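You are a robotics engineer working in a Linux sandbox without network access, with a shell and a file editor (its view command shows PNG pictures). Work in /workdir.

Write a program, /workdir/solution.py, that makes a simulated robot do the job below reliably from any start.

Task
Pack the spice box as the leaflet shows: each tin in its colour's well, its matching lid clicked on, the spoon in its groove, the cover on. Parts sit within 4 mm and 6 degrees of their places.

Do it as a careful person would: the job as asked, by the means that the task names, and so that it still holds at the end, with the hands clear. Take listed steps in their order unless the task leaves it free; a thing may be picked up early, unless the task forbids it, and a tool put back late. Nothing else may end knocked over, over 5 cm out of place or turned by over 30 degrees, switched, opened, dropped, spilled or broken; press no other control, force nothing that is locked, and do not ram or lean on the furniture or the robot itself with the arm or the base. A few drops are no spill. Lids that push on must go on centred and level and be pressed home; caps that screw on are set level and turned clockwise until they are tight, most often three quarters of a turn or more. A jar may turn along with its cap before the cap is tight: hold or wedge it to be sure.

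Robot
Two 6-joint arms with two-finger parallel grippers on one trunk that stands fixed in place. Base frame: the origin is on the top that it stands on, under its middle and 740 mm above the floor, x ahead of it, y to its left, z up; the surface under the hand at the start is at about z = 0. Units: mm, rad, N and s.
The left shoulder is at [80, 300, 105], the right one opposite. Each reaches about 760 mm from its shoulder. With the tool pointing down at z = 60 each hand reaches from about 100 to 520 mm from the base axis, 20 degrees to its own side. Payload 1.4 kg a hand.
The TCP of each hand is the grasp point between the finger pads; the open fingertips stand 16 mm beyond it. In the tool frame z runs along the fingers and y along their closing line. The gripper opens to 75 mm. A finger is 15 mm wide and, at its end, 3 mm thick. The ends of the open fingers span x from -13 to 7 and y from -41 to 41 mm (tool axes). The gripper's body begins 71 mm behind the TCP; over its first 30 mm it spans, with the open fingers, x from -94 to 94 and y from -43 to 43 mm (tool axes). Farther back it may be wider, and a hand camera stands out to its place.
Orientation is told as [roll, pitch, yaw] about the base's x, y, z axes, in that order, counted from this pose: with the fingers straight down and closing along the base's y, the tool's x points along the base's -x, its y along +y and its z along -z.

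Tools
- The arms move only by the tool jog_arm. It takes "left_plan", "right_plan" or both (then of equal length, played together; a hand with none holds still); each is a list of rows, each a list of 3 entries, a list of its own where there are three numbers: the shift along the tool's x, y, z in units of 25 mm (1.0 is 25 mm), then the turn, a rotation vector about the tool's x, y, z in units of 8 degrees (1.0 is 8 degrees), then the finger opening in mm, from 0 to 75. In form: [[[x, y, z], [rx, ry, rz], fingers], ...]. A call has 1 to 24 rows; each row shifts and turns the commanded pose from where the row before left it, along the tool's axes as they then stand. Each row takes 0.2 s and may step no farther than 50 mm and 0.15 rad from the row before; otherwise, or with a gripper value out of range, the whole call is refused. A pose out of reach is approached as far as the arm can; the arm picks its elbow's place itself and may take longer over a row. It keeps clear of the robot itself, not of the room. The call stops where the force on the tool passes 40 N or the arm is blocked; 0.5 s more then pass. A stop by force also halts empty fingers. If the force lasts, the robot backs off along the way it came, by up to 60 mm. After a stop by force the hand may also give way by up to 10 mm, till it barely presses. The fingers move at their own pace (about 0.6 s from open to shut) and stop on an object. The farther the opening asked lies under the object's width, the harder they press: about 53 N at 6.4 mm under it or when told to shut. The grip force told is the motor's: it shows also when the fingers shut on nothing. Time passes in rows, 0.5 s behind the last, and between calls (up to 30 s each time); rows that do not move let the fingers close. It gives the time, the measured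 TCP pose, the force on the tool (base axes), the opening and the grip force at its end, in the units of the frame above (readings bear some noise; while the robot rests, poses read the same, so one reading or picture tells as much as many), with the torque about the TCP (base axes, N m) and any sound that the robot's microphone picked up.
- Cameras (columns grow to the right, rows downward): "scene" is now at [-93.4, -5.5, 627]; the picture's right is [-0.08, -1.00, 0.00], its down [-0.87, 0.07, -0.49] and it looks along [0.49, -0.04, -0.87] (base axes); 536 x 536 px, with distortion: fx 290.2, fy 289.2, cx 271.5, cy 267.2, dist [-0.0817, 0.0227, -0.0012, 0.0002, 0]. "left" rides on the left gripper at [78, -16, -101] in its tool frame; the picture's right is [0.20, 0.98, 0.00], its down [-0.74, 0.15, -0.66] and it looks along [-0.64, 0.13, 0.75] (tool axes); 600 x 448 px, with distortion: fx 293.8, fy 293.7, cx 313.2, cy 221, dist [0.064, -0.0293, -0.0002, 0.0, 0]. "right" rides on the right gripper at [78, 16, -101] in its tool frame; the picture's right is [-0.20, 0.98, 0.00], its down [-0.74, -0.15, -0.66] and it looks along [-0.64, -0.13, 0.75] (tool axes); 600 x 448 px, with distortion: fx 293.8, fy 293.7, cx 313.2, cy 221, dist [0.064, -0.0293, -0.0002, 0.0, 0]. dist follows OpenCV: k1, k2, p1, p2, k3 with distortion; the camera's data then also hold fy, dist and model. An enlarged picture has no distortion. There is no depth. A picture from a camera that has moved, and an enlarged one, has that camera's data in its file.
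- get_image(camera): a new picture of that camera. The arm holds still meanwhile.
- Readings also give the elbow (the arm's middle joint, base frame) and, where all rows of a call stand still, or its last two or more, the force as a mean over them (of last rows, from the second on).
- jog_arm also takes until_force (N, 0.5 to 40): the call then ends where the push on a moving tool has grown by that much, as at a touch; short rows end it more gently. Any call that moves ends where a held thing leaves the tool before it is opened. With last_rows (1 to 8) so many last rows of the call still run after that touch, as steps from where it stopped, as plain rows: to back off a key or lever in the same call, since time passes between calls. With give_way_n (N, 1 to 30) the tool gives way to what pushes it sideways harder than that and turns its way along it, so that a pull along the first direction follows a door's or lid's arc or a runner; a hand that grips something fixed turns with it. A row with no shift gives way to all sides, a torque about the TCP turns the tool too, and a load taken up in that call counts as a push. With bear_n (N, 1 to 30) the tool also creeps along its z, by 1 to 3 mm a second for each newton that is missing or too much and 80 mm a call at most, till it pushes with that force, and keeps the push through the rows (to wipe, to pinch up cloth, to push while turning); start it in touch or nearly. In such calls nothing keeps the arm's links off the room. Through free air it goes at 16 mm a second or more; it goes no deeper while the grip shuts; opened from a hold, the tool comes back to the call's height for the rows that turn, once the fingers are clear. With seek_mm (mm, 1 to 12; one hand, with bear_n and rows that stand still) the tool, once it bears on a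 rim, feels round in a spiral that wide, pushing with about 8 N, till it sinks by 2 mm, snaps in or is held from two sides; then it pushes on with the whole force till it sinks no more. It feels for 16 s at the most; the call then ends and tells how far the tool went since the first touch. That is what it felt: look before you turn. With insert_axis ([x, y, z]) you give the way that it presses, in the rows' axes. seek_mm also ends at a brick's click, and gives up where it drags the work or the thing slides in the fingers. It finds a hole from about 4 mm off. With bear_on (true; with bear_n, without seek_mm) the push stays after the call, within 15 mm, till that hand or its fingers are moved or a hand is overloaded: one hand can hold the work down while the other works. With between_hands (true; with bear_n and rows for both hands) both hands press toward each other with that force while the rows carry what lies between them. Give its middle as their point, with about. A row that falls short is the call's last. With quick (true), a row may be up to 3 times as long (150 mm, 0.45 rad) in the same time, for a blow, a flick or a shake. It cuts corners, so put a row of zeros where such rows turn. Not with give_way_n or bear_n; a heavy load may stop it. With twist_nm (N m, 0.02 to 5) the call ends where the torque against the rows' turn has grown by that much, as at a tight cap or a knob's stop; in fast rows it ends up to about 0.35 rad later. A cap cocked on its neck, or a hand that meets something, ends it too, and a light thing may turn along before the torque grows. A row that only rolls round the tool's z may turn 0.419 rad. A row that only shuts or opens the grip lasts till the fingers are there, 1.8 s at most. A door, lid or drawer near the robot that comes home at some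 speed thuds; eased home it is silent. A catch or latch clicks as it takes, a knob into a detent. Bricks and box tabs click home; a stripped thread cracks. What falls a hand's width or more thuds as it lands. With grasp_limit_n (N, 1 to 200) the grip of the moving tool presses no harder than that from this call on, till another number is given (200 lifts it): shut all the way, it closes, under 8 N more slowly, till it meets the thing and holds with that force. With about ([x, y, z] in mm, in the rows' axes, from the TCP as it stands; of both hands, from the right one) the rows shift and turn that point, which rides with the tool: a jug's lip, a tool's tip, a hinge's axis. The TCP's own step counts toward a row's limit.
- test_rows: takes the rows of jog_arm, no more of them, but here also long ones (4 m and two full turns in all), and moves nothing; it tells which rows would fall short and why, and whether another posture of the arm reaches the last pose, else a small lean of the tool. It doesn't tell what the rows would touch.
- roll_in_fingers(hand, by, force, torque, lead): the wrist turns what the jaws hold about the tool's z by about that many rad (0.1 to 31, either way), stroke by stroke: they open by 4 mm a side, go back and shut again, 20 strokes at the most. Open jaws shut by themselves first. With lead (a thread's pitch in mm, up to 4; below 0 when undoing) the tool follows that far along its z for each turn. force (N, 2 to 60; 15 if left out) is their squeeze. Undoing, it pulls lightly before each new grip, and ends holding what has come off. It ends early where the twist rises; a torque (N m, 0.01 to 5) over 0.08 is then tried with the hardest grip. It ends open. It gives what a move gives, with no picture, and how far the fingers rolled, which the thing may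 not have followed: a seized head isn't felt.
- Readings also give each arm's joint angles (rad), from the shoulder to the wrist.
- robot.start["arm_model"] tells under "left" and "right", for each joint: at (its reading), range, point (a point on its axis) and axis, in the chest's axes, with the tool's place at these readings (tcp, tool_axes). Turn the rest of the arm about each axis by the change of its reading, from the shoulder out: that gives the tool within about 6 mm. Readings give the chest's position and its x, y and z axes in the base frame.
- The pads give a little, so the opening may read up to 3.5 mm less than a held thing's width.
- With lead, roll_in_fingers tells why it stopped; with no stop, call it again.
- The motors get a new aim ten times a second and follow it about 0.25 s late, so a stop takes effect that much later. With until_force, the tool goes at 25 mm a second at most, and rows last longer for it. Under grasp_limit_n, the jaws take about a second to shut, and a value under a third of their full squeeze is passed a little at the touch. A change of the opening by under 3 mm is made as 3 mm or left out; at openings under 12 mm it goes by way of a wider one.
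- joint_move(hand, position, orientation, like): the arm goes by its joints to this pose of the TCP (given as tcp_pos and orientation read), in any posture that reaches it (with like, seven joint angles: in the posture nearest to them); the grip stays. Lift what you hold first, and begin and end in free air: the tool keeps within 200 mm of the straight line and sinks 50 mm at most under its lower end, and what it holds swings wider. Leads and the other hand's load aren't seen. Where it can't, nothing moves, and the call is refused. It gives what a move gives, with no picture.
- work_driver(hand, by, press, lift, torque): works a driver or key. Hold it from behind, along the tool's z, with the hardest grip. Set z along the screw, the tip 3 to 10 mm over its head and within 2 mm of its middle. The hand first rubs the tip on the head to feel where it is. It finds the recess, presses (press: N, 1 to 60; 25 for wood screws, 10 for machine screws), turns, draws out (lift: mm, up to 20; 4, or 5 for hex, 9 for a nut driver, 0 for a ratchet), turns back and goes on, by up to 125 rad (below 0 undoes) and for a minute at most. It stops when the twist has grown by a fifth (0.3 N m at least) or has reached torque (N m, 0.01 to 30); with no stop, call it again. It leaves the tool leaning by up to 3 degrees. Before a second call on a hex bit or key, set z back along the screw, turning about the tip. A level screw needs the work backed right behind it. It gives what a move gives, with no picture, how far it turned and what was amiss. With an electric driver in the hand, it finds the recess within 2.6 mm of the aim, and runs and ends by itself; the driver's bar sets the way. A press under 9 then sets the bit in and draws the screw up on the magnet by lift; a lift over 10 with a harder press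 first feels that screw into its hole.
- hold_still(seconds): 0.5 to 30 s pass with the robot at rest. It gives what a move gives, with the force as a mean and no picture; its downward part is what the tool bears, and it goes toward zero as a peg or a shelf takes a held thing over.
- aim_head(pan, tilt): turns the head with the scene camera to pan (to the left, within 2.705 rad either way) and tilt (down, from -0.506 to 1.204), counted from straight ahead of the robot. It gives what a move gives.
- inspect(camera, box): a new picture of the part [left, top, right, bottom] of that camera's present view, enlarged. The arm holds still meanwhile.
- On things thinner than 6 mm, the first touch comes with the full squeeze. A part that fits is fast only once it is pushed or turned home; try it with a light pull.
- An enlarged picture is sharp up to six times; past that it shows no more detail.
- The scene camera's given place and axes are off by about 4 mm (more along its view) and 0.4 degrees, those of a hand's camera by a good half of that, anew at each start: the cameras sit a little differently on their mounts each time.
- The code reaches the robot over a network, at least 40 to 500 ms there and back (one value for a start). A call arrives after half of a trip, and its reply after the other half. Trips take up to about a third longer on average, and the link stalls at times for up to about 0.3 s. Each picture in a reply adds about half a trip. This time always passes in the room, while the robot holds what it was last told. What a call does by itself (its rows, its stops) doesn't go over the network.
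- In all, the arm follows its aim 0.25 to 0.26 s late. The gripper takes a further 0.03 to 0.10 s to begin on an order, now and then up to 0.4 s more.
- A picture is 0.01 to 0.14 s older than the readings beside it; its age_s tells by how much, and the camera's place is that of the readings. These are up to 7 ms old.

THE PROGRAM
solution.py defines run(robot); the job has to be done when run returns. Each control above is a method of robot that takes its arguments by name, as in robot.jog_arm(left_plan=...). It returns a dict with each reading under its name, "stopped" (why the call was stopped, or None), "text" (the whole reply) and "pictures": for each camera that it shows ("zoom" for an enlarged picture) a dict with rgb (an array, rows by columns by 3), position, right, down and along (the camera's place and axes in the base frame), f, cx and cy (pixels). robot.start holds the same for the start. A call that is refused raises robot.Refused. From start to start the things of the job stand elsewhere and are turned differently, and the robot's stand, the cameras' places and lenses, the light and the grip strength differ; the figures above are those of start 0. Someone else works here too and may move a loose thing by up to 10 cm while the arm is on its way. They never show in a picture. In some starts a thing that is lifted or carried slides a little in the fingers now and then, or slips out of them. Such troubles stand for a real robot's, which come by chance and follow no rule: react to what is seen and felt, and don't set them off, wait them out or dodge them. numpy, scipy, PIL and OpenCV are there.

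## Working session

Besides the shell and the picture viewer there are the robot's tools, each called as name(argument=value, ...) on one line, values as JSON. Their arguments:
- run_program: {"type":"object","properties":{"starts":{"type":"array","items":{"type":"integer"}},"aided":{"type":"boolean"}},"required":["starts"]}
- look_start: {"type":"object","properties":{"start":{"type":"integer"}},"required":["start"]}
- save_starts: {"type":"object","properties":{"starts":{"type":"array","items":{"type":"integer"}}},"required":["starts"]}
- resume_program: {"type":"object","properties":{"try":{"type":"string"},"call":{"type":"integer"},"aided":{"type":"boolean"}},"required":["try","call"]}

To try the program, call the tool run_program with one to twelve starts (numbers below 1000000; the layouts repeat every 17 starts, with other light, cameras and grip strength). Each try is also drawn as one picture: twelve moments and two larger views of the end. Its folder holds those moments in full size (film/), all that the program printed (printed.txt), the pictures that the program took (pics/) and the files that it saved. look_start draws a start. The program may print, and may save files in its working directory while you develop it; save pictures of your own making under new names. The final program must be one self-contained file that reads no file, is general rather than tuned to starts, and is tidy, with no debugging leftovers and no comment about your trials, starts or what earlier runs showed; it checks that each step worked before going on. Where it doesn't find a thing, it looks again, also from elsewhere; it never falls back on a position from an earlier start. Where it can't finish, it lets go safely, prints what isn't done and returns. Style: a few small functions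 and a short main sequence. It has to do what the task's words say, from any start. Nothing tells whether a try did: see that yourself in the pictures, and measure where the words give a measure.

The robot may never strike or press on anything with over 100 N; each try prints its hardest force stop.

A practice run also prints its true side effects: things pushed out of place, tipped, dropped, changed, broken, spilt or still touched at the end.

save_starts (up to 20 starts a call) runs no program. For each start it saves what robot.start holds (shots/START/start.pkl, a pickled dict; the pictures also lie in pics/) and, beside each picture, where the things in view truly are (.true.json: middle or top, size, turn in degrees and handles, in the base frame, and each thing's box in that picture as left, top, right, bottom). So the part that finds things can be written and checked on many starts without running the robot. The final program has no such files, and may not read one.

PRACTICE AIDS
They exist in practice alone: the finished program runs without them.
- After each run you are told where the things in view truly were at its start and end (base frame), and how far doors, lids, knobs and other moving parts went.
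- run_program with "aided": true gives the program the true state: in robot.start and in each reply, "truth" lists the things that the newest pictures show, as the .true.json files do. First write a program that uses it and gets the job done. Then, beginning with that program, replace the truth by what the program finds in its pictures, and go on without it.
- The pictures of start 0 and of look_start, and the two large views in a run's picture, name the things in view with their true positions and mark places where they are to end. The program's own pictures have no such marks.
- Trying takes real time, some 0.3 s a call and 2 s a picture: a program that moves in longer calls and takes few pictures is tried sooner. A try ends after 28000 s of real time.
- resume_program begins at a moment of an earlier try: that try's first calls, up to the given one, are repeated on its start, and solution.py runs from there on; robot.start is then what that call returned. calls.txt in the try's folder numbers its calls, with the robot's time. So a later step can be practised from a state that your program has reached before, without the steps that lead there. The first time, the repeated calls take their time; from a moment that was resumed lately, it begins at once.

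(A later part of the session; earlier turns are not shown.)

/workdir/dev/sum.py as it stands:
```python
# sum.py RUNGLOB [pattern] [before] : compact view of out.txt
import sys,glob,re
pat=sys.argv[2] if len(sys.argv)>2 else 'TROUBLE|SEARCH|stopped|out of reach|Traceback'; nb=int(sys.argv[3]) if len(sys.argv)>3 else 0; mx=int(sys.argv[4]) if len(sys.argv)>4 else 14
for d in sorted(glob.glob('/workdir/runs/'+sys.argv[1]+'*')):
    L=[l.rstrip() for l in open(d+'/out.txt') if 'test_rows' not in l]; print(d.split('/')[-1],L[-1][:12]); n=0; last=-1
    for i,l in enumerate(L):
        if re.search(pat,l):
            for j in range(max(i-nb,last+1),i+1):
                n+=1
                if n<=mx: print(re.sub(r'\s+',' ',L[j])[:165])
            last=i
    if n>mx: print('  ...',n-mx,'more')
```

run_program(starts=[101,102,104,106,107,108,109,110])

```text
start 101: the program ran to its end; ended at 764 s after 686 calls; force stops 1, the hardest at 62 N; side effects: none; picture: runs/021_start101/film.png
truly, at the start (base frame, mm): spice box middle [404.0, 126.0, 14.0], turned -89.0 degrees; yellow turmeric tin middle [370.0, 286.0, 20.0], turned -86.0 degrees; black pepper tin middle [354.0, -402.0, 20.0], turned -90.0 degrees; red chilli tin middle [439.0, 357.0, 20.0], turned -91.0 degrees; green fennel tin middle [275.0, 287.0, 20.0], turned -102.0 degrees; white salt tin middle [433.0, -397.0, 20.0], turned -85.0 degrees; brown cumin tin middle [352.0, 396.0, 20.0], turned -83.0 degrees; orange sambar tin middle [285.0, -402.0, 20.0], turned -71.0 degrees; purple mustard tin middle [444.0, 290.0, 20.0], turned -92.0 degrees; blue dal tin middle [278.0, 385.0, 20.0], turned -90.0 degrees; spice box cover middle [390.0, -250.0, 40.0], turned -88.0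 degrees; yellow tin lid middle [222.0, 173.0, 12.0], turned 31.0 degrees; black tin lid middle [450.0, -57.0, 12.0], turned 14.0 degrees; red tin lid middle [511.0, 281.0, 12.0], turned -6.0 degrees; green tin lid middle [128.0, -105.0, 12.0], turned -16.0 degrees; white tin lid middle [520.0, 350.0, 12.0], turned 2.0 degrees
truly, at the end (base frame, mm): spice box middle [404.0, 126.0, 14.0], turned -89.0 degrees; yellow turmeric tin middle [479.0, 187.0, 28.0], turned -133.0 degrees; black pepper tin middle [481.0, 127.0, 28.0], turned -94.0 degrees; red chilli tin middle [482.0, 68.0, 28.0], turned -122.0 degrees; green fennel tin middle [419.0, 187.0, 28.0], turned -93.0 degrees; white salt tin middle [422.0, 126.0, 28.0], turned -66.0 degrees; brown cumin tin middle [421.0, 66.0, 28.0], turned -128.0 degrees; orange sambar tin middle [359.0, 185.0, 28.0], turned -39.0 degrees; purple mustard tin middle [361.0, 125.0, 28.0], turned -132.0 degrees; blue dal tin middle [363.0, 65.0, 28.0], turned -138.0 degrees; spice spoon middle [312.0, 125.0, 30.0], turned -89.0 degrees; spice box cover middle [404.0, 125.0, 56.0], turned -89.0 degrees; yellow tin lid middle [479.0, 187.0, 53.0], turned 49.0 degrees; black tin lid middle [481.0, 127.0, 53.0], turned 31.0 degrees; red tin lid middle [482.0, 68.0, 53.0], turned -36.0 degrees; green tin lid middle [419.0, 187.0, 53.0], turned 53.0 degrees
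Trying again: the left arm was stopped on its way.
The spice box is packed.

start 102: the program ran to its end; ended at 794 s after 723 calls; force stops 0; side effects: none; picture: runs/021_start102/film.png
truly, at the start (base frame, mm): spice box middle [394.0, 114.0, 14.0], turned -94.0 degrees; yellow turmeric tin middle [367.0, 268.0, 20.0], turned -83.0 degrees; black pepper tin middle [226.0, -306.0, 20.0], turned -65.0 degrees; red chilli tin middle [433.0, 364.0, 20.0], turned -85.0 degrees; green fennel tin middle [216.0, 248.0, 20.0], turned -75.0 degrees; white salt tin middle [433.0, -402.0, 20.0], turned -90.0 degrees; brown cumin tin middle [352.0, 364.0, 20.0], turned -77.0 degrees; orange sambar tin middle [169.0, -396.0, 20.0], turned -110.0 degrees; purple mustard tin middle [445.0, 290.0, 20.0], turned -82.0 degrees; blue dal tin middle [272.0, 338.0, 20.0], turned -82.0 degrees; spice spoon middle [607.0, 169.0, 10.0], turned -79.0 degrees; spice box cover middle [410.0, -254.0, 40.0], turned -91.0 degrees; yellow tin lid middle [174.0, 175.0, 12.0], turned -13.0 degrees; black tin lid middle [489.0, -47.0, 12.0], turned 21.0 degrees; red tin lid middle [522.0, 283.0, 12.0], turned 9.0 degrees; green tin lid middle [135.0, -82.0, 12.0], turned -20.0 degrees
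truly, at the end (base frame, mm): spice box middle [394.0, 114.0, 14.0], turned -94.0 degrees; yellow turmeric tin middle [474.0, 168.0, 28.0], turned -87.0 degrees; black pepper tin middle [470.0, 109.0, 28.0], turned 49.0 degrees; red chilli tin middle [465.0, 49.0, 28.0], turned -122.0 degrees; green fennel tin middle [414.0, 173.0, 28.0], turned -76.0 degrees; white salt tin middle [410.0, 113.0, 28.0], turned -54.0 degrees; brown cumin tin middle [406.0, 53.0, 28.0], turned -117.0 degrees; purple mustard tin middle [350.0, 116.0, 28.0], turned -118.0 degrees; blue dal tin middle [346.0, 57.0, 28.0], turned -137.0 degrees; spice spoon middle [302.0, 120.0, 30.0], turned -94.0 degrees; spice box cover middle [394.0, 114.0, 56.0], turned -95.0 degrees; yellow tin lid middle [474.0, 168.0, 53.0], turned -1.0 degrees; black tin lid middle [470.0, 109.0, 53.0], turned 41.0 degrees; red tin lid middle [465.0, 49.0, 53.0], turned -20.0 degrees; green tin lid middle [414.0, 173.0, 53.0], turned 49.0 degrees; white tin lid middle [410.0, 113.0, 53.0], turned -34.0 degrees
Trying again: the orange tin is not in the fingers.
The spice box is packed.

start 104: the program ran to its end; ended at 908 s after 825 calls; force stops 1, the hardest at 47 N; side effects: none; picture: runs/021_start104/film.png
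truly, at the start (base frame, mm): spice box middle [398.0, 111.0, 14.0], turned -98.0 degrees; yellow turmeric tin middle [360.0, 285.0, 20.0], turned -77.0 degrees; black pepper tin middle [368.0, -381.0, 20.0], turned -101.0 degrees; red chilli tin middle [432.0, 368.0, 20.0], turned -98.0 degrees; green fennel tin middle [236.0, 277.0, 20.0], turned -86.0 degrees; white salt tin middle [441.0, -389.0, 20.0], turned -84.0 degrees; brown cumin tin middle [353.0, 367.0, 20.0], turned -100.0 degrees; orange sambar tin middle [185.0, -344.0, 20.0], turned -62.0 degrees; purple mustard tin middle [430.0, 274.0, 20.0], turned -96.0 degrees; blue dal tin middle [273.0, 395.0, 20.0], turned -111.0 degrees; spice spoon middle [587.0, 166.0, 10.0], turned -86.0 degrees; spice box cover middle [400.0, -232.0, 40.0], turned -89.0 degrees; yellow tin lid middle [211.0, 206.0, 12.0], turned -14.0 degrees; black tin lid middle [434.0, -85.0, 12.0], turned -1.0 degrees; red tin lid middle [496.0, 281.0, 12.0], turned 2.0 degrees; green tin lid middle [201.0, -140.0, 12.0], turned -2.0 degrees
truly, at the end (base frame, mm): spice box middle [398.0, 111.0, 14.0], turned -98.0 degrees; yellow turmeric tin middle [482.0, 160.0, 28.0], turned -75.0 degrees; black pepper tin middle [474.0, 100.0, 28.0], turned -105.0 degrees; red chilli tin middle [465.0, 42.0, 28.0], turned -125.0 degrees; green fennel tin middle [423.0, 167.0, 28.0], turned -109.0 degrees; white salt tin middle [415.0, 108.0, 28.0], turned -20.0 degrees; brown cumin tin middle [406.0, 49.0, 28.0], turned -157.0 degrees; orange sambar tin middle [365.0, 176.0, 28.0], turned -7.0 degrees; purple mustard tin middle [356.0, 118.0, 28.0], turned -131.0 degrees; blue dal tin middle [346.0, 58.0, 28.0], turned -174.0 degrees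; spice spoon middle [307.0, 124.0, 30.0], turned -97.0 degrees; spice box cover middle [399.0, 112.0, 56.0], turned -98.0 degrees; yellow tin lid middle [482.0, 160.0, 53.0], turned -31.0 degrees; black tin lid middle [474.0, 100.0, 53.0], turned 18.0 degrees; red tin lid middle [465.0, 42.0, 53.0], turned -18.0 degrees; green tin lid middle [423.0, 167.0, 53.0], turned 51.0 degrees
Trying again: the yellow lid is not where it was.
Trying again: the left arm was stopped on its way.
Trying again: the right arm was stopped on its way.
Trying again: the fingers met something at the orange tin.
The spice box is packed.

start 106: the program ran to its end; ended at 929 s after 774 calls; force stops 0; side effects: none; picture: runs/021_start106/film.png
truly, at the start (base frame, mm): spice box middle [411.0, 105.0, 14.0], turned -89.0 degrees; yellow turmeric tin middle [360.0, 260.0, 20.0], turned -60.0 degrees; black pepper tin middle [366.0, -390.0, 20.0], turned -104.0 degrees; red chilli tin middle [436.0, 340.0, 20.0], turned -71.0 degrees; green fennel tin middle [285.0, 253.0, 20.0], turned -93.0 degrees; white salt tin middle [443.0, -386.0, 20.0], turned -87.0 degrees; brown cumin tin middle [340.0, 366.0, 20.0], turned -79.0 degrees; purple mustard tin middle [433.0, 273.0, 20.0], turned -90.0 degrees; blue dal tin middle [242.0, 356.0, 20.0], turned -78.0 degrees; spice spoon middle [609.0, 179.0, 10.0], turned -103.0 degrees; spice box cover middle [409.0, -235.0, 40.0], turned -92.0 degrees; yellow tin lid middle [211.0, 203.0, 12.0], turned 1.0 degrees; black tin lid middle [472.0, -75.0, 12.0], turned 35.0 degrees; red tin lid middle [522.0, 281.0, 12.0], turned 11.0 degrees; green tin lid middle [144.0, -82.0, 12.0], turned 14.0 degrees; white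 tin lid middle [516.0, 397.0, 12.0], turned -17.0 degrees
truly, at the end (base frame, mm): spice box middle [411.0, 105.0, 14.0], turned -89.0 degrees; yellow turmeric tin middle [486.0, 167.0, 28.0], turned -108.0 degrees; black pepper tin middle [488.0, 107.0, 28.0], turned -29.0 degrees; red chilli tin middle [489.0, 47.0, 28.0], turned -11.0 degrees; green fennel tin middle [427.0, 165.0, 28.0], turned -71.0 degrees; white salt tin middle [428.0, 106.0, 28.0], turned -57.0 degrees; brown cumin tin middle [428.0, 45.0, 28.0], turned -125.0 degrees; purple mustard tin middle [369.0, 104.0, 28.0], turned -129.0 degrees; blue dal tin middle [369.0, 45.0, 28.0], turned -138.0 degrees; spice spoon middle [318.0, 103.0, 30.0], turned -89.0 degrees; spice box cover middle [412.0, 104.0, 56.0], turned -89.0 degrees; yellow tin lid middle [486.0, 167.0, 53.0], turned -7.0 degrees; black tin lid middle [488.0, 107.0, 53.0], turned 48.0 degrees; red tin lid middle [489.0, 47.0, 53.0], turned -13.0 degrees; green tin lid middle [427.0, 165.0, 53.0], turned 72.0 degrees; white tin lid middle [428.0, 106.0, 53.0], turned -58.0 degrees
Trying again: the red tin is not where it was.
The spice box is packed.

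start 107: the program ran to its end; ended at 1499 s after 982 calls; force stops 0; side effects: none; picture: runs/021_start107/film.png
truly, at the start (base frame, mm): spice box middle [397.0, 111.0, 14.0], turned -87.0 degrees; yellow turmeric tin middle [368.0, 263.0, 20.0], turned -96.0 degrees; black pepper tin middle [352.0, -380.0, 20.0], turned -91.0 degrees; red chilli tin middle [425.0, 376.0, 20.0], turned -83.0 degrees; green fennel tin middle [197.0, 245.0, 20.0], turned -119.0 degrees; white salt tin middle [447.0, -399.0, 20.0], turned -92.0 degrees; brown cumin tin middle [339.0, 347.0, 20.0], turned -98.0 degrees; orange sambar tin middle [175.0, -363.0, 20.0], turned -95.0 degrees; purple mustard tin middle [438.0, 295.0, 20.0], turned -68.0 degrees; blue dal tin middle [205.0, 350.0, 20.0], turned -99.0 degrees; spice spoon middle [586.0, 177.0, 10.0], turned -57.0 degrees; spice box cover middle [403.0, -224.0, 40.0], turned -86.0 degrees; yellow tin lid middle [208.0, 171.0, 12.0], turned 0.0 degrees; black tin lid middle [433.0, -47.0, 12.0], turned -18.0 degrees; red tin lid middle [521.0, 278.0, 12.0], turned 5.0 degrees; green tin lid middle [168.0, -97.0, 12.0], turned -11.0 degrees
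truly, at the end (base frame, mm): spice box middle [397.0, 111.0, 14.0], turned -87.0 degrees; yellow turmeric tin middle [470.0, 175.0, 28.0], turned -142.0 degrees; black pepper tin middle [474.0, 116.0, 28.0], turned -107.0 degrees; red chilli tin middle [477.0, 55.0, 28.0], turned -126.0 degrees; green fennel tin middle [411.0, 171.0, 28.0], turned -164.0 degrees; white salt tin middle [414.0, 111.0, 28.0], turned 5.0 degrees; brown cumin tin middle [418.0, 52.0, 28.0], turned -130.0 degrees; orange sambar tin middle [351.0, 168.0, 28.0], turned -27.0 degrees; purple mustard tin middle [354.0, 108.0, 28.0], turned -95.0 degrees; blue dal tin middle [357.0, 48.0, 28.0], turned -177.0 degrees; spice spoon middle [303.0, 106.0, 30.0], turned -89.0 degrees; spice box cover middle [403.0, -224.0, 40.0], turned -86.0 degrees; yellow tin lid middle [470.0, 175.0, 53.0], turned 18.0 degrees; black tin lid middle [474.0, 116.0, 53.0], turned 3.0 degrees; red tin lid middle [477.0, 55.0, 53.0], turned -15.0 degrees; green tin lid middle [411.0, 171.0, 53.0], turned 41.0 degrees
Trying again: the fingers met something at the orange tin.
Trying again: the orange tin is not in the fingers.
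Trying again: the orange tin is not where it was.
Trying again: the spoon does not lie in its seat.
Trying again: the spoon is not where it was.
Trying again: the spoon is not to be seen.
Trying again: the spoon is not to be seen.
Trying again: the spoon is not to be seen.
Trying again: the spoon is not to be seen.
Trying again: the spoon is not to be seen.
Trying again: the spoon is not to be seen.
Giving up: the spoon could not be packed.
Not packed: spoon, cover

start 108: the program ran to its end; ended at 951 s after 676 calls; force stops 0; side effects: none; picture: runs/021_start108/film.png
truly, at the start (base frame, mm): spice box middle [395.0, 111.0, 14.0], turned -85.0 degrees; yellow turmeric tin middle [357.0, 273.0, 20.0], turned -86.0 degrees; black pepper tin middle [353.0, -399.0, 20.0], turned -98.0 degrees; red chilli tin middle [424.0, 395.0, 20.0], turned -91.0 degrees; green fennel tin middle [232.0, 286.0, 20.0], turned -75.0 degrees; white salt tin middle [424.0, -398.0, 20.0], turned -88.0 degrees; brown cumin tin middle [353.0, 392.0, 20.0], turned -97.0 degrees; orange sambar tin middle [187.0, -347.0, 20.0], turned -124.0 degrees; purple mustard tin middle [444.0, 320.0, 20.0], turned -83.0 degrees; blue dal tin middle [273.0, 363.0, 20.0], turned -60.0 degrees; spice spoon middle [559.0, 171.0, 10.0], turned -85.0 degrees; spice box cover middle [390.0, -232.0, 40.0], turned -86.0 degrees; yellow tin lid middle [183.0, 191.0, 12.0], turned 12.0 degrees; black tin lid middle [437.0, -65.0, 12.0], turned 5.0 degrees; red tin lid middle [515.0, 281.0, 12.0], turned -3.0 degrees; green tin lid middle [105.0, -62.0, 12.0], turned -14.0 degrees
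truly, at the end (base frame, mm): spice box middle [395.0, 111.0, 14.0], turned -85.0 degrees; yellow turmeric tin middle [466.0, 178.0, 28.0], turned -122.0 degrees; black pepper tin middle [471.0, 118.0, 28.0], turned 0.0 degrees; red chilli tin middle [477.0, 59.0, 28.0], turned -135.0 degrees; white salt tin middle [413.0, 113.0, 28.0], turned 4.0 degrees; brown cumin tin middle [417.0, 53.0, 28.0], turned -138.0 degrees; purple mustard tin middle [352.0, 107.0, 28.0], turned -131.0 degrees; blue dal tin middle [357.0, 48.0, 28.0], turned -98.0 degrees; spice spoon middle [303.0, 102.0, 30.0], turned -85.0 degrees; spice box cover middle [395.0, 111.0, 56.0], turned -85.0 degrees; yellow tin lid middle [466.0, 178.0, 53.0], turned 24.0 degrees; black tin lid middle [471.0, 118.0, 53.0], turned 25.0 degrees; red tin lid middle [477.0, 59.0, 53.0], turned -35.0 degrees; green tin lid middle [406.0, 172.0, 53.0], turned 77.0 degrees; white tin lid middle [413.0, 113.0, 53.0], turned -46.0 degrees; brown tin lid middle [417.0, 53.0, 53.0], turned 106.0 degrees
The spice box is packed.

start 109: the program ran to its end; ended at 904 s after 768 calls; force stops 2, the hardest at 54 N; side effects: none; picture: runs/021_start109/film.png
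truly, at the start (base frame, mm): spice box middle [408.0, 111.0, 14.0], turned -88.0 degrees; yellow turmeric tin middle [358.0, 273.0, 20.0], turned -104.0 degrees; black pepper tin middle [373.0, -383.0, 20.0], turned -93.0 degrees; red chilli tin middle [437.0, 396.0, 20.0], turned -74.0 degrees; green fennel tin middle [266.0, 284.0, 20.0], turned -107.0 degrees; white salt tin middle [442.0, -388.0, 20.0], turned -112.0 degrees; brown cumin tin middle [359.0, 367.0, 20.0], turned -74.0 degrees; orange sambar tin middle [225.0, -288.0, 20.0], turned -54.0 degrees; purple mustard tin middle [442.0, 271.0, 20.0], turned -90.0 degrees; blue dal tin middle [155.0, 284.0, 20.0], turned -54.0 degrees; spice box cover middle [404.0, -230.0, 40.0], turned -92.0 degrees; yellow tin lid middle [221.0, 187.0, 12.0], turned 32.0 degrees; black tin lid middle [478.0, -65.0, 12.0], turned 30.0 degrees; red tin lid middle [511.0, 264.0, 12.0], turned 4.0 degrees; green tin lid middle [142.0, -127.0, 12.0], turned 34.0 degrees; white tin lid middle [514.0, 374.0, 12.0], turned -13.0 degrees
truly, at the end (base frame, mm): spice box middle [408.0, 112.0, 14.0], turned -88.0 degrees; yellow turmeric tin middle [482.0, 175.0, 28.0], turned -152.0 degrees; black pepper tin middle [485.0, 115.0, 28.0], turned -20.0 degrees; red chilli tin middle [487.0, 55.0, 28.0], turned -105.0 degrees; green fennel tin middle [423.0, 172.0, 28.0], turned -132.0 degrees; white salt tin middle [426.0, 112.0, 28.0], turned 76.0 degrees; brown cumin tin middle [426.0, 53.0, 28.0], turned -123.0 degrees; purple mustard tin middle [364.0, 110.0, 28.0], turned -121.0 degrees; blue dal tin middle [367.0, 50.0, 28.0], turned 157.0 degrees; spice spoon middle [316.0, 109.0, 30.0], turned -88.0 degrees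; spice box cover middle [408.0, 112.0, 56.0], turned -88.0 degrees; yellow tin lid middle [482.0, 175.0, 53.0], turned 48.0 degrees; black tin lid middle [485.0, 115.0, 53.0], turned 42.0 degrees; red tin lid middle [487.0, 55.0, 53.0], turned -17.0 degrees; green tin lid middle [423.0, 172.0, 53.0], turned 106.0 degrees; white tin lid middle [426.0, 112.0, 53.0], turned -53.0 degrees
Trying again: the black tin is not where it was.
Trying again: the left arm was stopped on its way.
Trying again: the left arm was stopped on its way.
The spice box is packed.

start 110: the program ran to its end; ended at 994 s after 730 calls; force stops 1, the hardest at 47 N; side effects: none; picture: runs/021_start110/film.png
truly, at the start (base frame, mm): spice box middle [397.0, 106.0, 14.0], turned -87.0 degrees; yellow turmeric tin middle [339.0, 268.0, 20.0], turned -105.0 degrees; black pepper tin middle [354.0, -400.0, 20.0], turned -95.0 degrees; red chilli tin middle [432.0, 345.0, 20.0], turned -109.0 degrees; green fennel tin middle [264.0, 266.0, 20.0], turned -123.0 degrees; white salt tin middle [433.0, -402.0, 20.0], turned -90.0 degrees; brown cumin tin middle [346.0, 398.0, 20.0], turned -107.0 degrees; orange sambar tin middle [178.0, -276.0, 20.0], turned -73.0 degrees; purple mustard tin middle [428.0, 274.0, 20.0], turned -107.0 degrees; blue dal tin middle [262.0, 357.0, 20.0], turned -84.0 degrees; spice spoon middle [570.0, 166.0, 10.0], turned -82.0 degrees; spice box cover middle [405.0, -250.0, 40.0], turned -93.0 degrees; yellow tin lid middle [223.0, 174.0, 12.0], turned 8.0 degrees; black tin lid middle [432.0, -56.0, 12.0], turned 31.0 degrees; red tin lid middle [524.0, 270.0, 12.0], turned -3.0 degrees; green tin lid middle [132.0, -114.0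, 12.0], turned 8.0 degrees
truly, at the end (base frame, mm): spice box middle [397.0, 106.0, 14.0], turned -87.0 degrees; yellow turmeric tin middle [471.0, 169.0, 28.0], turned -139.0 degrees; black pepper tin middle [475.0, 110.0, 28.0], turned -101.0 degrees; red chilli tin middle [477.0, 50.0, 28.0], turned -139.0 degrees; white salt tin middle [415.0, 106.0, 28.0], turned -85.0 degrees; brown cumin tin middle [416.0, 47.0, 28.0], turned -147.0 degrees; purple mustard tin middle [354.0, 102.0, 28.0], turned -133.0 degrees; blue dal tin middle [358.0, 43.0, 28.0], turned -137.0 degrees; spice spoon middle [306.0, 100.0, 30.0], turned -87.0 degrees; spice box cover middle [398.0, 105.0, 56.0], turned -87.0 degrees; yellow tin lid middle [471.0, 169.0, 53.0], turned 27.0 degrees; black tin lid middle [475.0, 110.0, 53.0], turned 55.0 degrees; red tin lid middle [477.0, 50.0, 53.0], turned -23.0 degrees; green tin lid middle [410.0, 166.0, 53.0], turned 76.0 degrees; white tin lid middle [415.0, 106.0, 53.0], turned -38.0 degrees; brown tin lid middle [416.0, 47.0, 53.0], turned 16.0 degrees
Trying again: the fingers met something at the yellow lid.
Trying again: the left arm was stopped on its way.
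The spice box is packed.
```

```bash
cd /workdir && cp -r src src_v4; python dev/sum.py 021_ 'TROUBLE.*(met some|stopped|not lie)' 3 16 | sed 's/(the readings are.*//; s/the force on the tool passed its limit//'
```

```text
021_start101  763.9 #686 
 670.6 #603 seat spoon
 675.9 #605 > jog_arm {} {'stopped': 'stopped in row 16 (left hand):  at 62 N 
 675.9 #605 move l travel [310.6 118.6 82.2] err [206.1 30.7 -45.2] [-4.1 9.4 13.5] F [0.4, 0.5, 5.3] w 11.00
 675.9 #605 TROUBLE the left arm was stopped on its way
021_start102  793.8 #723 
021_start104  907.9 #825 
 326.1 #275 seat yellow lid
 330.0 #277 > jog_arm {} {'left hand out of reach, approached as far as the arm can': 'row 13 (row 13: joint 4 at its end (1 is at the shoulder); short by 9.0 mm and
 330.0 #277 move l travel [486.3 131. 112.6] err [-6.7 3.1 7.3] [-0.1 -0.5 1.4] F [-2.7, 1.1, -1.0] w 13.90
 330.0 #277 TROUBLE the left arm was stopped on its way
 488.1 #422 set_down brown lid
 493.8 #424 > jog_arm {} {'stopped': 'stopped in row 17 (right hand):  at 47 N 
 493.8 #424 move r travel [197.6 -25.6 73.6] err [ 373.6 -390.5 -48.2] [ 6.9 4.3 -20.5] F [-3.6, 0.8, 2.0] w 14.20
 493.8 #424 TROUBLE the right arm was stopped on its way
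 656.0 #567 fit look_at orange tin v173 0.99/131 sc0.59 d [-3.3 6.6 -1.9] [2.2 1.3 0. ] at [ 160.3 -351.8 1.2]
 657.4 #568 > jog_arm {} {'right hand out of reach, approached as far as the arm can': "row 2 (row 2: the arm would meet the robot's body; short by 7.0 mm and 0.0 ra
 657.4 #568 move r pick [ 158.2 -355.9 68.5] err [ 2.1 -1.3 8.4] [-0.4 -0.3 -0. ] F [-0.3, -0.5, -0.2] w 64.10
 657.4 #568 TROUBLE the fingers met something at the orange tin
021_start106  928.5 #774 
021_start107 1498.9 #982 
 696.9 #462 fit look_at orange tin v147 0.98/130 sc0.50 d [0.2 0.4 0. ] [ 0. 0.1 -0.3] at [ 166.3 -358.6 3.8]
 698.7 #463 > jog_arm {} {'right hand out of reach, approached as far as the arm can': "row 1 (row 1: the arm would meet the robot's body; short by 13.0 mm and 0.035
 698.7 #463 move r pick [ 163.2 -360.4 46.2] err [ 0.7 0.3 28. ] [-0.2 -0.3 0.8] F [-0.4, -1.0, 0.0] w 64.40
 698.7 #463 TROUBLE the fingers met something at the orange tin
1045.8 #733 move l let_go [297.3 111.5 43.8] err [-0.1 -0.3 0. ] [-0. 0. -0.1] F [1.6, 0.4, -0.2] w 10.70
1049.3 #735 move l let_go [297.5 111.2 88.8] err [ 0.6 -0.5 1.8] [-0.2 -0.4 -0.1] F [0.5, 0.3, -0.6] w 16.70
1049.3 #736 fit confirm spoon v220 0.96/174 sc0.15 d [-3.1 -3. 0.4] [-0.1 1.1 -2.2] at [296.6 101.6 19.9]
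1049.3 #736 TROUBLE the spoon does not lie in its seat
021_start108  950.9 #676 
021_start109  904.4 #768 
 778.5 #661 seat spoon
 782.6 #663 > jog_arm {} {'stopped': 'stopped in row 11 (left hand):  at 49 N 
 782.6 #663 move l travel [305.8 113. 87.3] err [247.4 66.3 -71.1] [-9.3 14.1 24.1] F [-1.7, 1.1, 5.5] w 11.20
 782.6 #663 TROUBLE the left arm was stopped on its way
 859.1 #728 seat cover
 863.6 #730 > jog_arm {} {'stopped': 'stopped in row 14 (left hand):  at 54 N 
 863.6 #730 move l travel [394.5 109.2 132.9] err [ -57.3 -206.8 -64.3] [-0.1 2.4 -0.7] F [0.2, -2.2, 6.8] w 24.60
 863.6 #730 TROUBLE the left arm was stopped on its way
021_start110  994.2 #730 
 309.4 #206 fit look_at yellow lid v68 0.94/96 sc0.65 d [-0.4 0.2 0.3] [-0.1 0. -2.4] at [203.4 169.2 -1.4]
 311.1 #207 > jog_arm {} {'left hand out of reach, approached as far as the arm can': "row 1 (row 1: the arm would meet the robot's body; short by 3.0 mm and 0.0 rad
 311.1 #207 move l pick [199.9 172.2 27.8] err [-2.9 3.8 11.9] [0.6 0.8 1.1] F [-1.0, -1.0, 0.4] w 40.30
 311.1 #207 TROUBLE the fingers met something at the yellow lid
 780.0 #574 set_down purple lid
 785.0 #576 > jog_arm {} {'stopped': 'stopped in row 12 (left hand):  at 47 N 
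 785.0 #576 move l travel [197.9 -56.5 70.9] err [398.7 235.8 -44.2] [12.2 7.1 68. ] F [-1.6, 0.6, 4.2] w 14.10
 785.0 #576 TROUBLE the left arm was stopped on its way
```

```bash
cd /workdir && grep -v test_rows runs/021_start107/out.txt | awk '$1>685 && $1<900' | grep -v "move . travel" | tr -s ' ' | cut -c1-150 | head -42; grep -o "short by.*" runs/021_start107/out.txt | head -3 | cut -c1-200
```

```text
 687.1 #455 move l let_go [344.6 108.6 92.9] err [ 1.6 -0.3 1.1] [-0. 0. 0.] F [0.3, -0.4, -0.4] w 54.60
 687.1 #456 fit confirm purple tin v145 1.00/100 sc0.48 d [0.9 0.2 0.4] [-0.1 -0. -0.8] at [348.5 105.8 7.1]
 687.1 #456 == advance orange tin [ 165.6 -362.5 -0.6]
 691.7 #458 pick right orange tin [ 162.5 -363.9 41.7] yaw 17 lean 19 roll 1
 694.8 #460 fit look_at orange tin v146 0.98/130 sc0.51 d [0.5 3.5 4.4] [ 0.7 -0.1 0.6] at [ 166.1 -359. 3.8]
 696.9 #461 move r pick [ 163. -360.8 71.1] err [0.9 0.6 3.1] [-0.2 -0.3 0.5] F [1.4, -0.9, 0.4] w 64.40
 696.9 #462 fit look_at orange tin v147 0.98/130 sc0.50 d [0.2 0.4 0. ] [ 0. 0.1 -0.3] at [ 166.3 -358.6 3.8]
 698.7 #463 > jog_arm {} {'right hand out of reach, approached as far as the arm can': "row 1 (row 1: the arm would meet the robot's body; short by 13
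 698.7 #463 move r pick [ 163.2 -360.4 46.2] err [ 0.7 0.3 28. ] [-0.2 -0.3 0.8] F [-0.4, -1.0, 0.0] w 64.40
 698.7 #463 TROUBLE the fingers met something at the orange tin
 698.7 #463 == advance orange tin [ 166.3 -358.6 3.8]
 698.7 #516 pick right orange tin [ 166.4 -359.6 46.8] yaw 18 lean 4 roll 1
 733.0 #519 fit look_at orange tin v148 0.86/114 sc0.60 d [ 0.2 -1.6 1.4] [-0.4 0. 0.5] at [ 166.6 -360.2 5.3]
 735.1 #520 move r pick [ 166.7 -361. 73.2] err [-0. 0.4 -2.3] [ 0.3 -0. 0. ] F [0.5, -0.7, -0.1] w 64.40
 735.1 #521 fit look_at orange tin v149 0.95/125 sc0.55 d [ 0.1 -0.3 -0. ] [ 0.1 -0.1 0.7] at [ 166.6 -360.5 5.3]
 737.2 #522 move r pick [ 166.7 -361.4 48.2] err [-0.2 -0.4 -2.1] [0. 0.4 0.1] F [-0.3, -0.1, 0.1] w 64.40
 737.2 #523 fit look_at orange tin v150 0.98/130 sc0.53 d [-0. -0. -0.] [-0. 0.1 1.3] at [ 166.6 -360.6 5.2]
 741.3 #525 move r pick [ 166.2 -362. 70.8] err [ 0.2 -0.1 -0.5] [ 0. 0.3 -0.1] F [0.2, -0.5, -2.0] w 42.80
 741.3 #526 fit look_at_load orange tin v151 0.89/94 sc0.41 d [ 1.1 -0.7 2.5] [-0.5 -0.7 -0.4] at [ 166.8 -361.6 29.9]
 741.3 #526 set_down orange tin
 746.5 #529 fit look_at_load orange tin v152 0.90/96 sc0.36 d [-0.8 -0.5 -1.3] [-0.1 0.1 0.3] at [202.6 -81.1 41.7]
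 748.8 #530 move r set_down [198.5 -80.8 50.2] err [-0.6 -0.8 -0.4] [-0.1 0.1 -0.2] F [0.0, 0.5, 0.5] w 42.80
 750.8 #531 move r set_down [198.5 -80.8 30.2] err [ 0.1 -1.5 13.7] [-0. 0.1 -0.1] F [0.4, -0.2, 13.3] w 42.80
 750.8 #531 let_go yaw 53 lean 4 roll 1 in box [-158.6 -237.7 -6.1] F [0.4, -0.2, 13.3]
 751.9 #532 move r let_go [198.6 -82.3 43.9] err [ 0.2 -0.1 0.8] [0. 0.1 0.1] F [0.2, 0.5, 2.0] w 42.80
 755.1 #534 move r let_go [198.9 -82.4 89.6] err [-0.1 -0.9 -0.1] [-0. 0.1 0. ] F [-0.1, -0.1, -0.8] w 54.70
 755.1 #534 == advance orange tin [200. -81.5 3.6]
 758.8 #536 pick left orange tin [198.3 -77.4 45.8] yaw -67 lean 20 roll -0
 764.1 #538 fit look_at orange tin v153 1.00/132 sc0.57 d [-3.3 -1.6 -1. ] [-0.8 0.9 -0.9] at [196.7 -83.1 2.6]
 766.2 #539 move l pick [195.5 -78.5 69.8] err [0.7 0.3 0.2] [0.3 0.1 0.1] F [0.4, 0.9, 1.1] w 63.60
 766.2 #540 fit look_at orange tin v154 0.99/131 sc0.53 d [-1. -0.3 0.1] [-0.1 0.2 0.2] at [195.7 -83.4 2.7]
 768.3 #541 move l pick [194.5 -78.8 44.9] err [ 0.1 0.7 -1. ] [ 0.3 0.1 -0. ] F [0.7, 0.0, 1.9] w 63.60
 768.3 #542 fit look_at orange tin v155 0.99/131 sc0.52 d [0.4 0.4 0. ] [0.2 0. 0.6] at [196.1 -83. 2.7]
 772.2 #544 move l pick [194. -77.6 67.8] err [-0.1 3. -2.1] [0.6 0.1 0. ] F [-0.1, 0.4, -0.5] w 42.50
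 772.2 #545 fit look_at_load orange tin v156 0.97/105 sc0.46 d [ 0.2 -1.6 2.2] [-1.2 1. 1. ] at [195.7 -79.6 25.7]
 772.2 #545 seat orange tin
 775.5 #547 > jog_arm {} {'stopped': 'stopped in row 5 (left hand): the held thing left the tool; the commanded pose is now the measured one', 'stoppe
 775.5 #547 TROUBLE the orange tin is not in the fingers
 775.5 #547 == advance orange tin None
 775.5 #547 SEARCH orange tin
 845.0 #587 spot orange tin[234 -48 -3]
 847.9 #589 pick left orange tin [232.3 -43.5 38.9] yaw -64 lean 20 roll -1
short by 42.0 mm and 0.0 rad; another posture of the arm 
short by 29.0 mm and 0.0 rad; another posture of the arm reaches 
short by 13.0 mm and 0.035 rad)"}
```

```bash
cd /workdir; wc -l src/*; cat dev/build.sh
```

```text
  126 src/p1_base.py
  218 src/p2_models.py
  196 src/p3_vision.py
  198 src/p4_arm.py
  354 src/p5_task.py
 1092 total
#!/bin/bash
# build.sh [experiment.py]  -> solution.py with the development wrappers;  build.sh final -> the plain program
cd /workdir
if [ "$1" = final ]; then python -c "import sys;sys.path.insert(0,'dev');import replay;open('solution.py','w').write(replay.source())"
else python -c "import sys;sys.path.insert(0,'dev');import replay;open('solution.py','w').write(replay.source())"; cat $1 dev/tail.py >> solution.py </dev/null; fi
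python -m py_compile solution.py && wc -l solution.py
```

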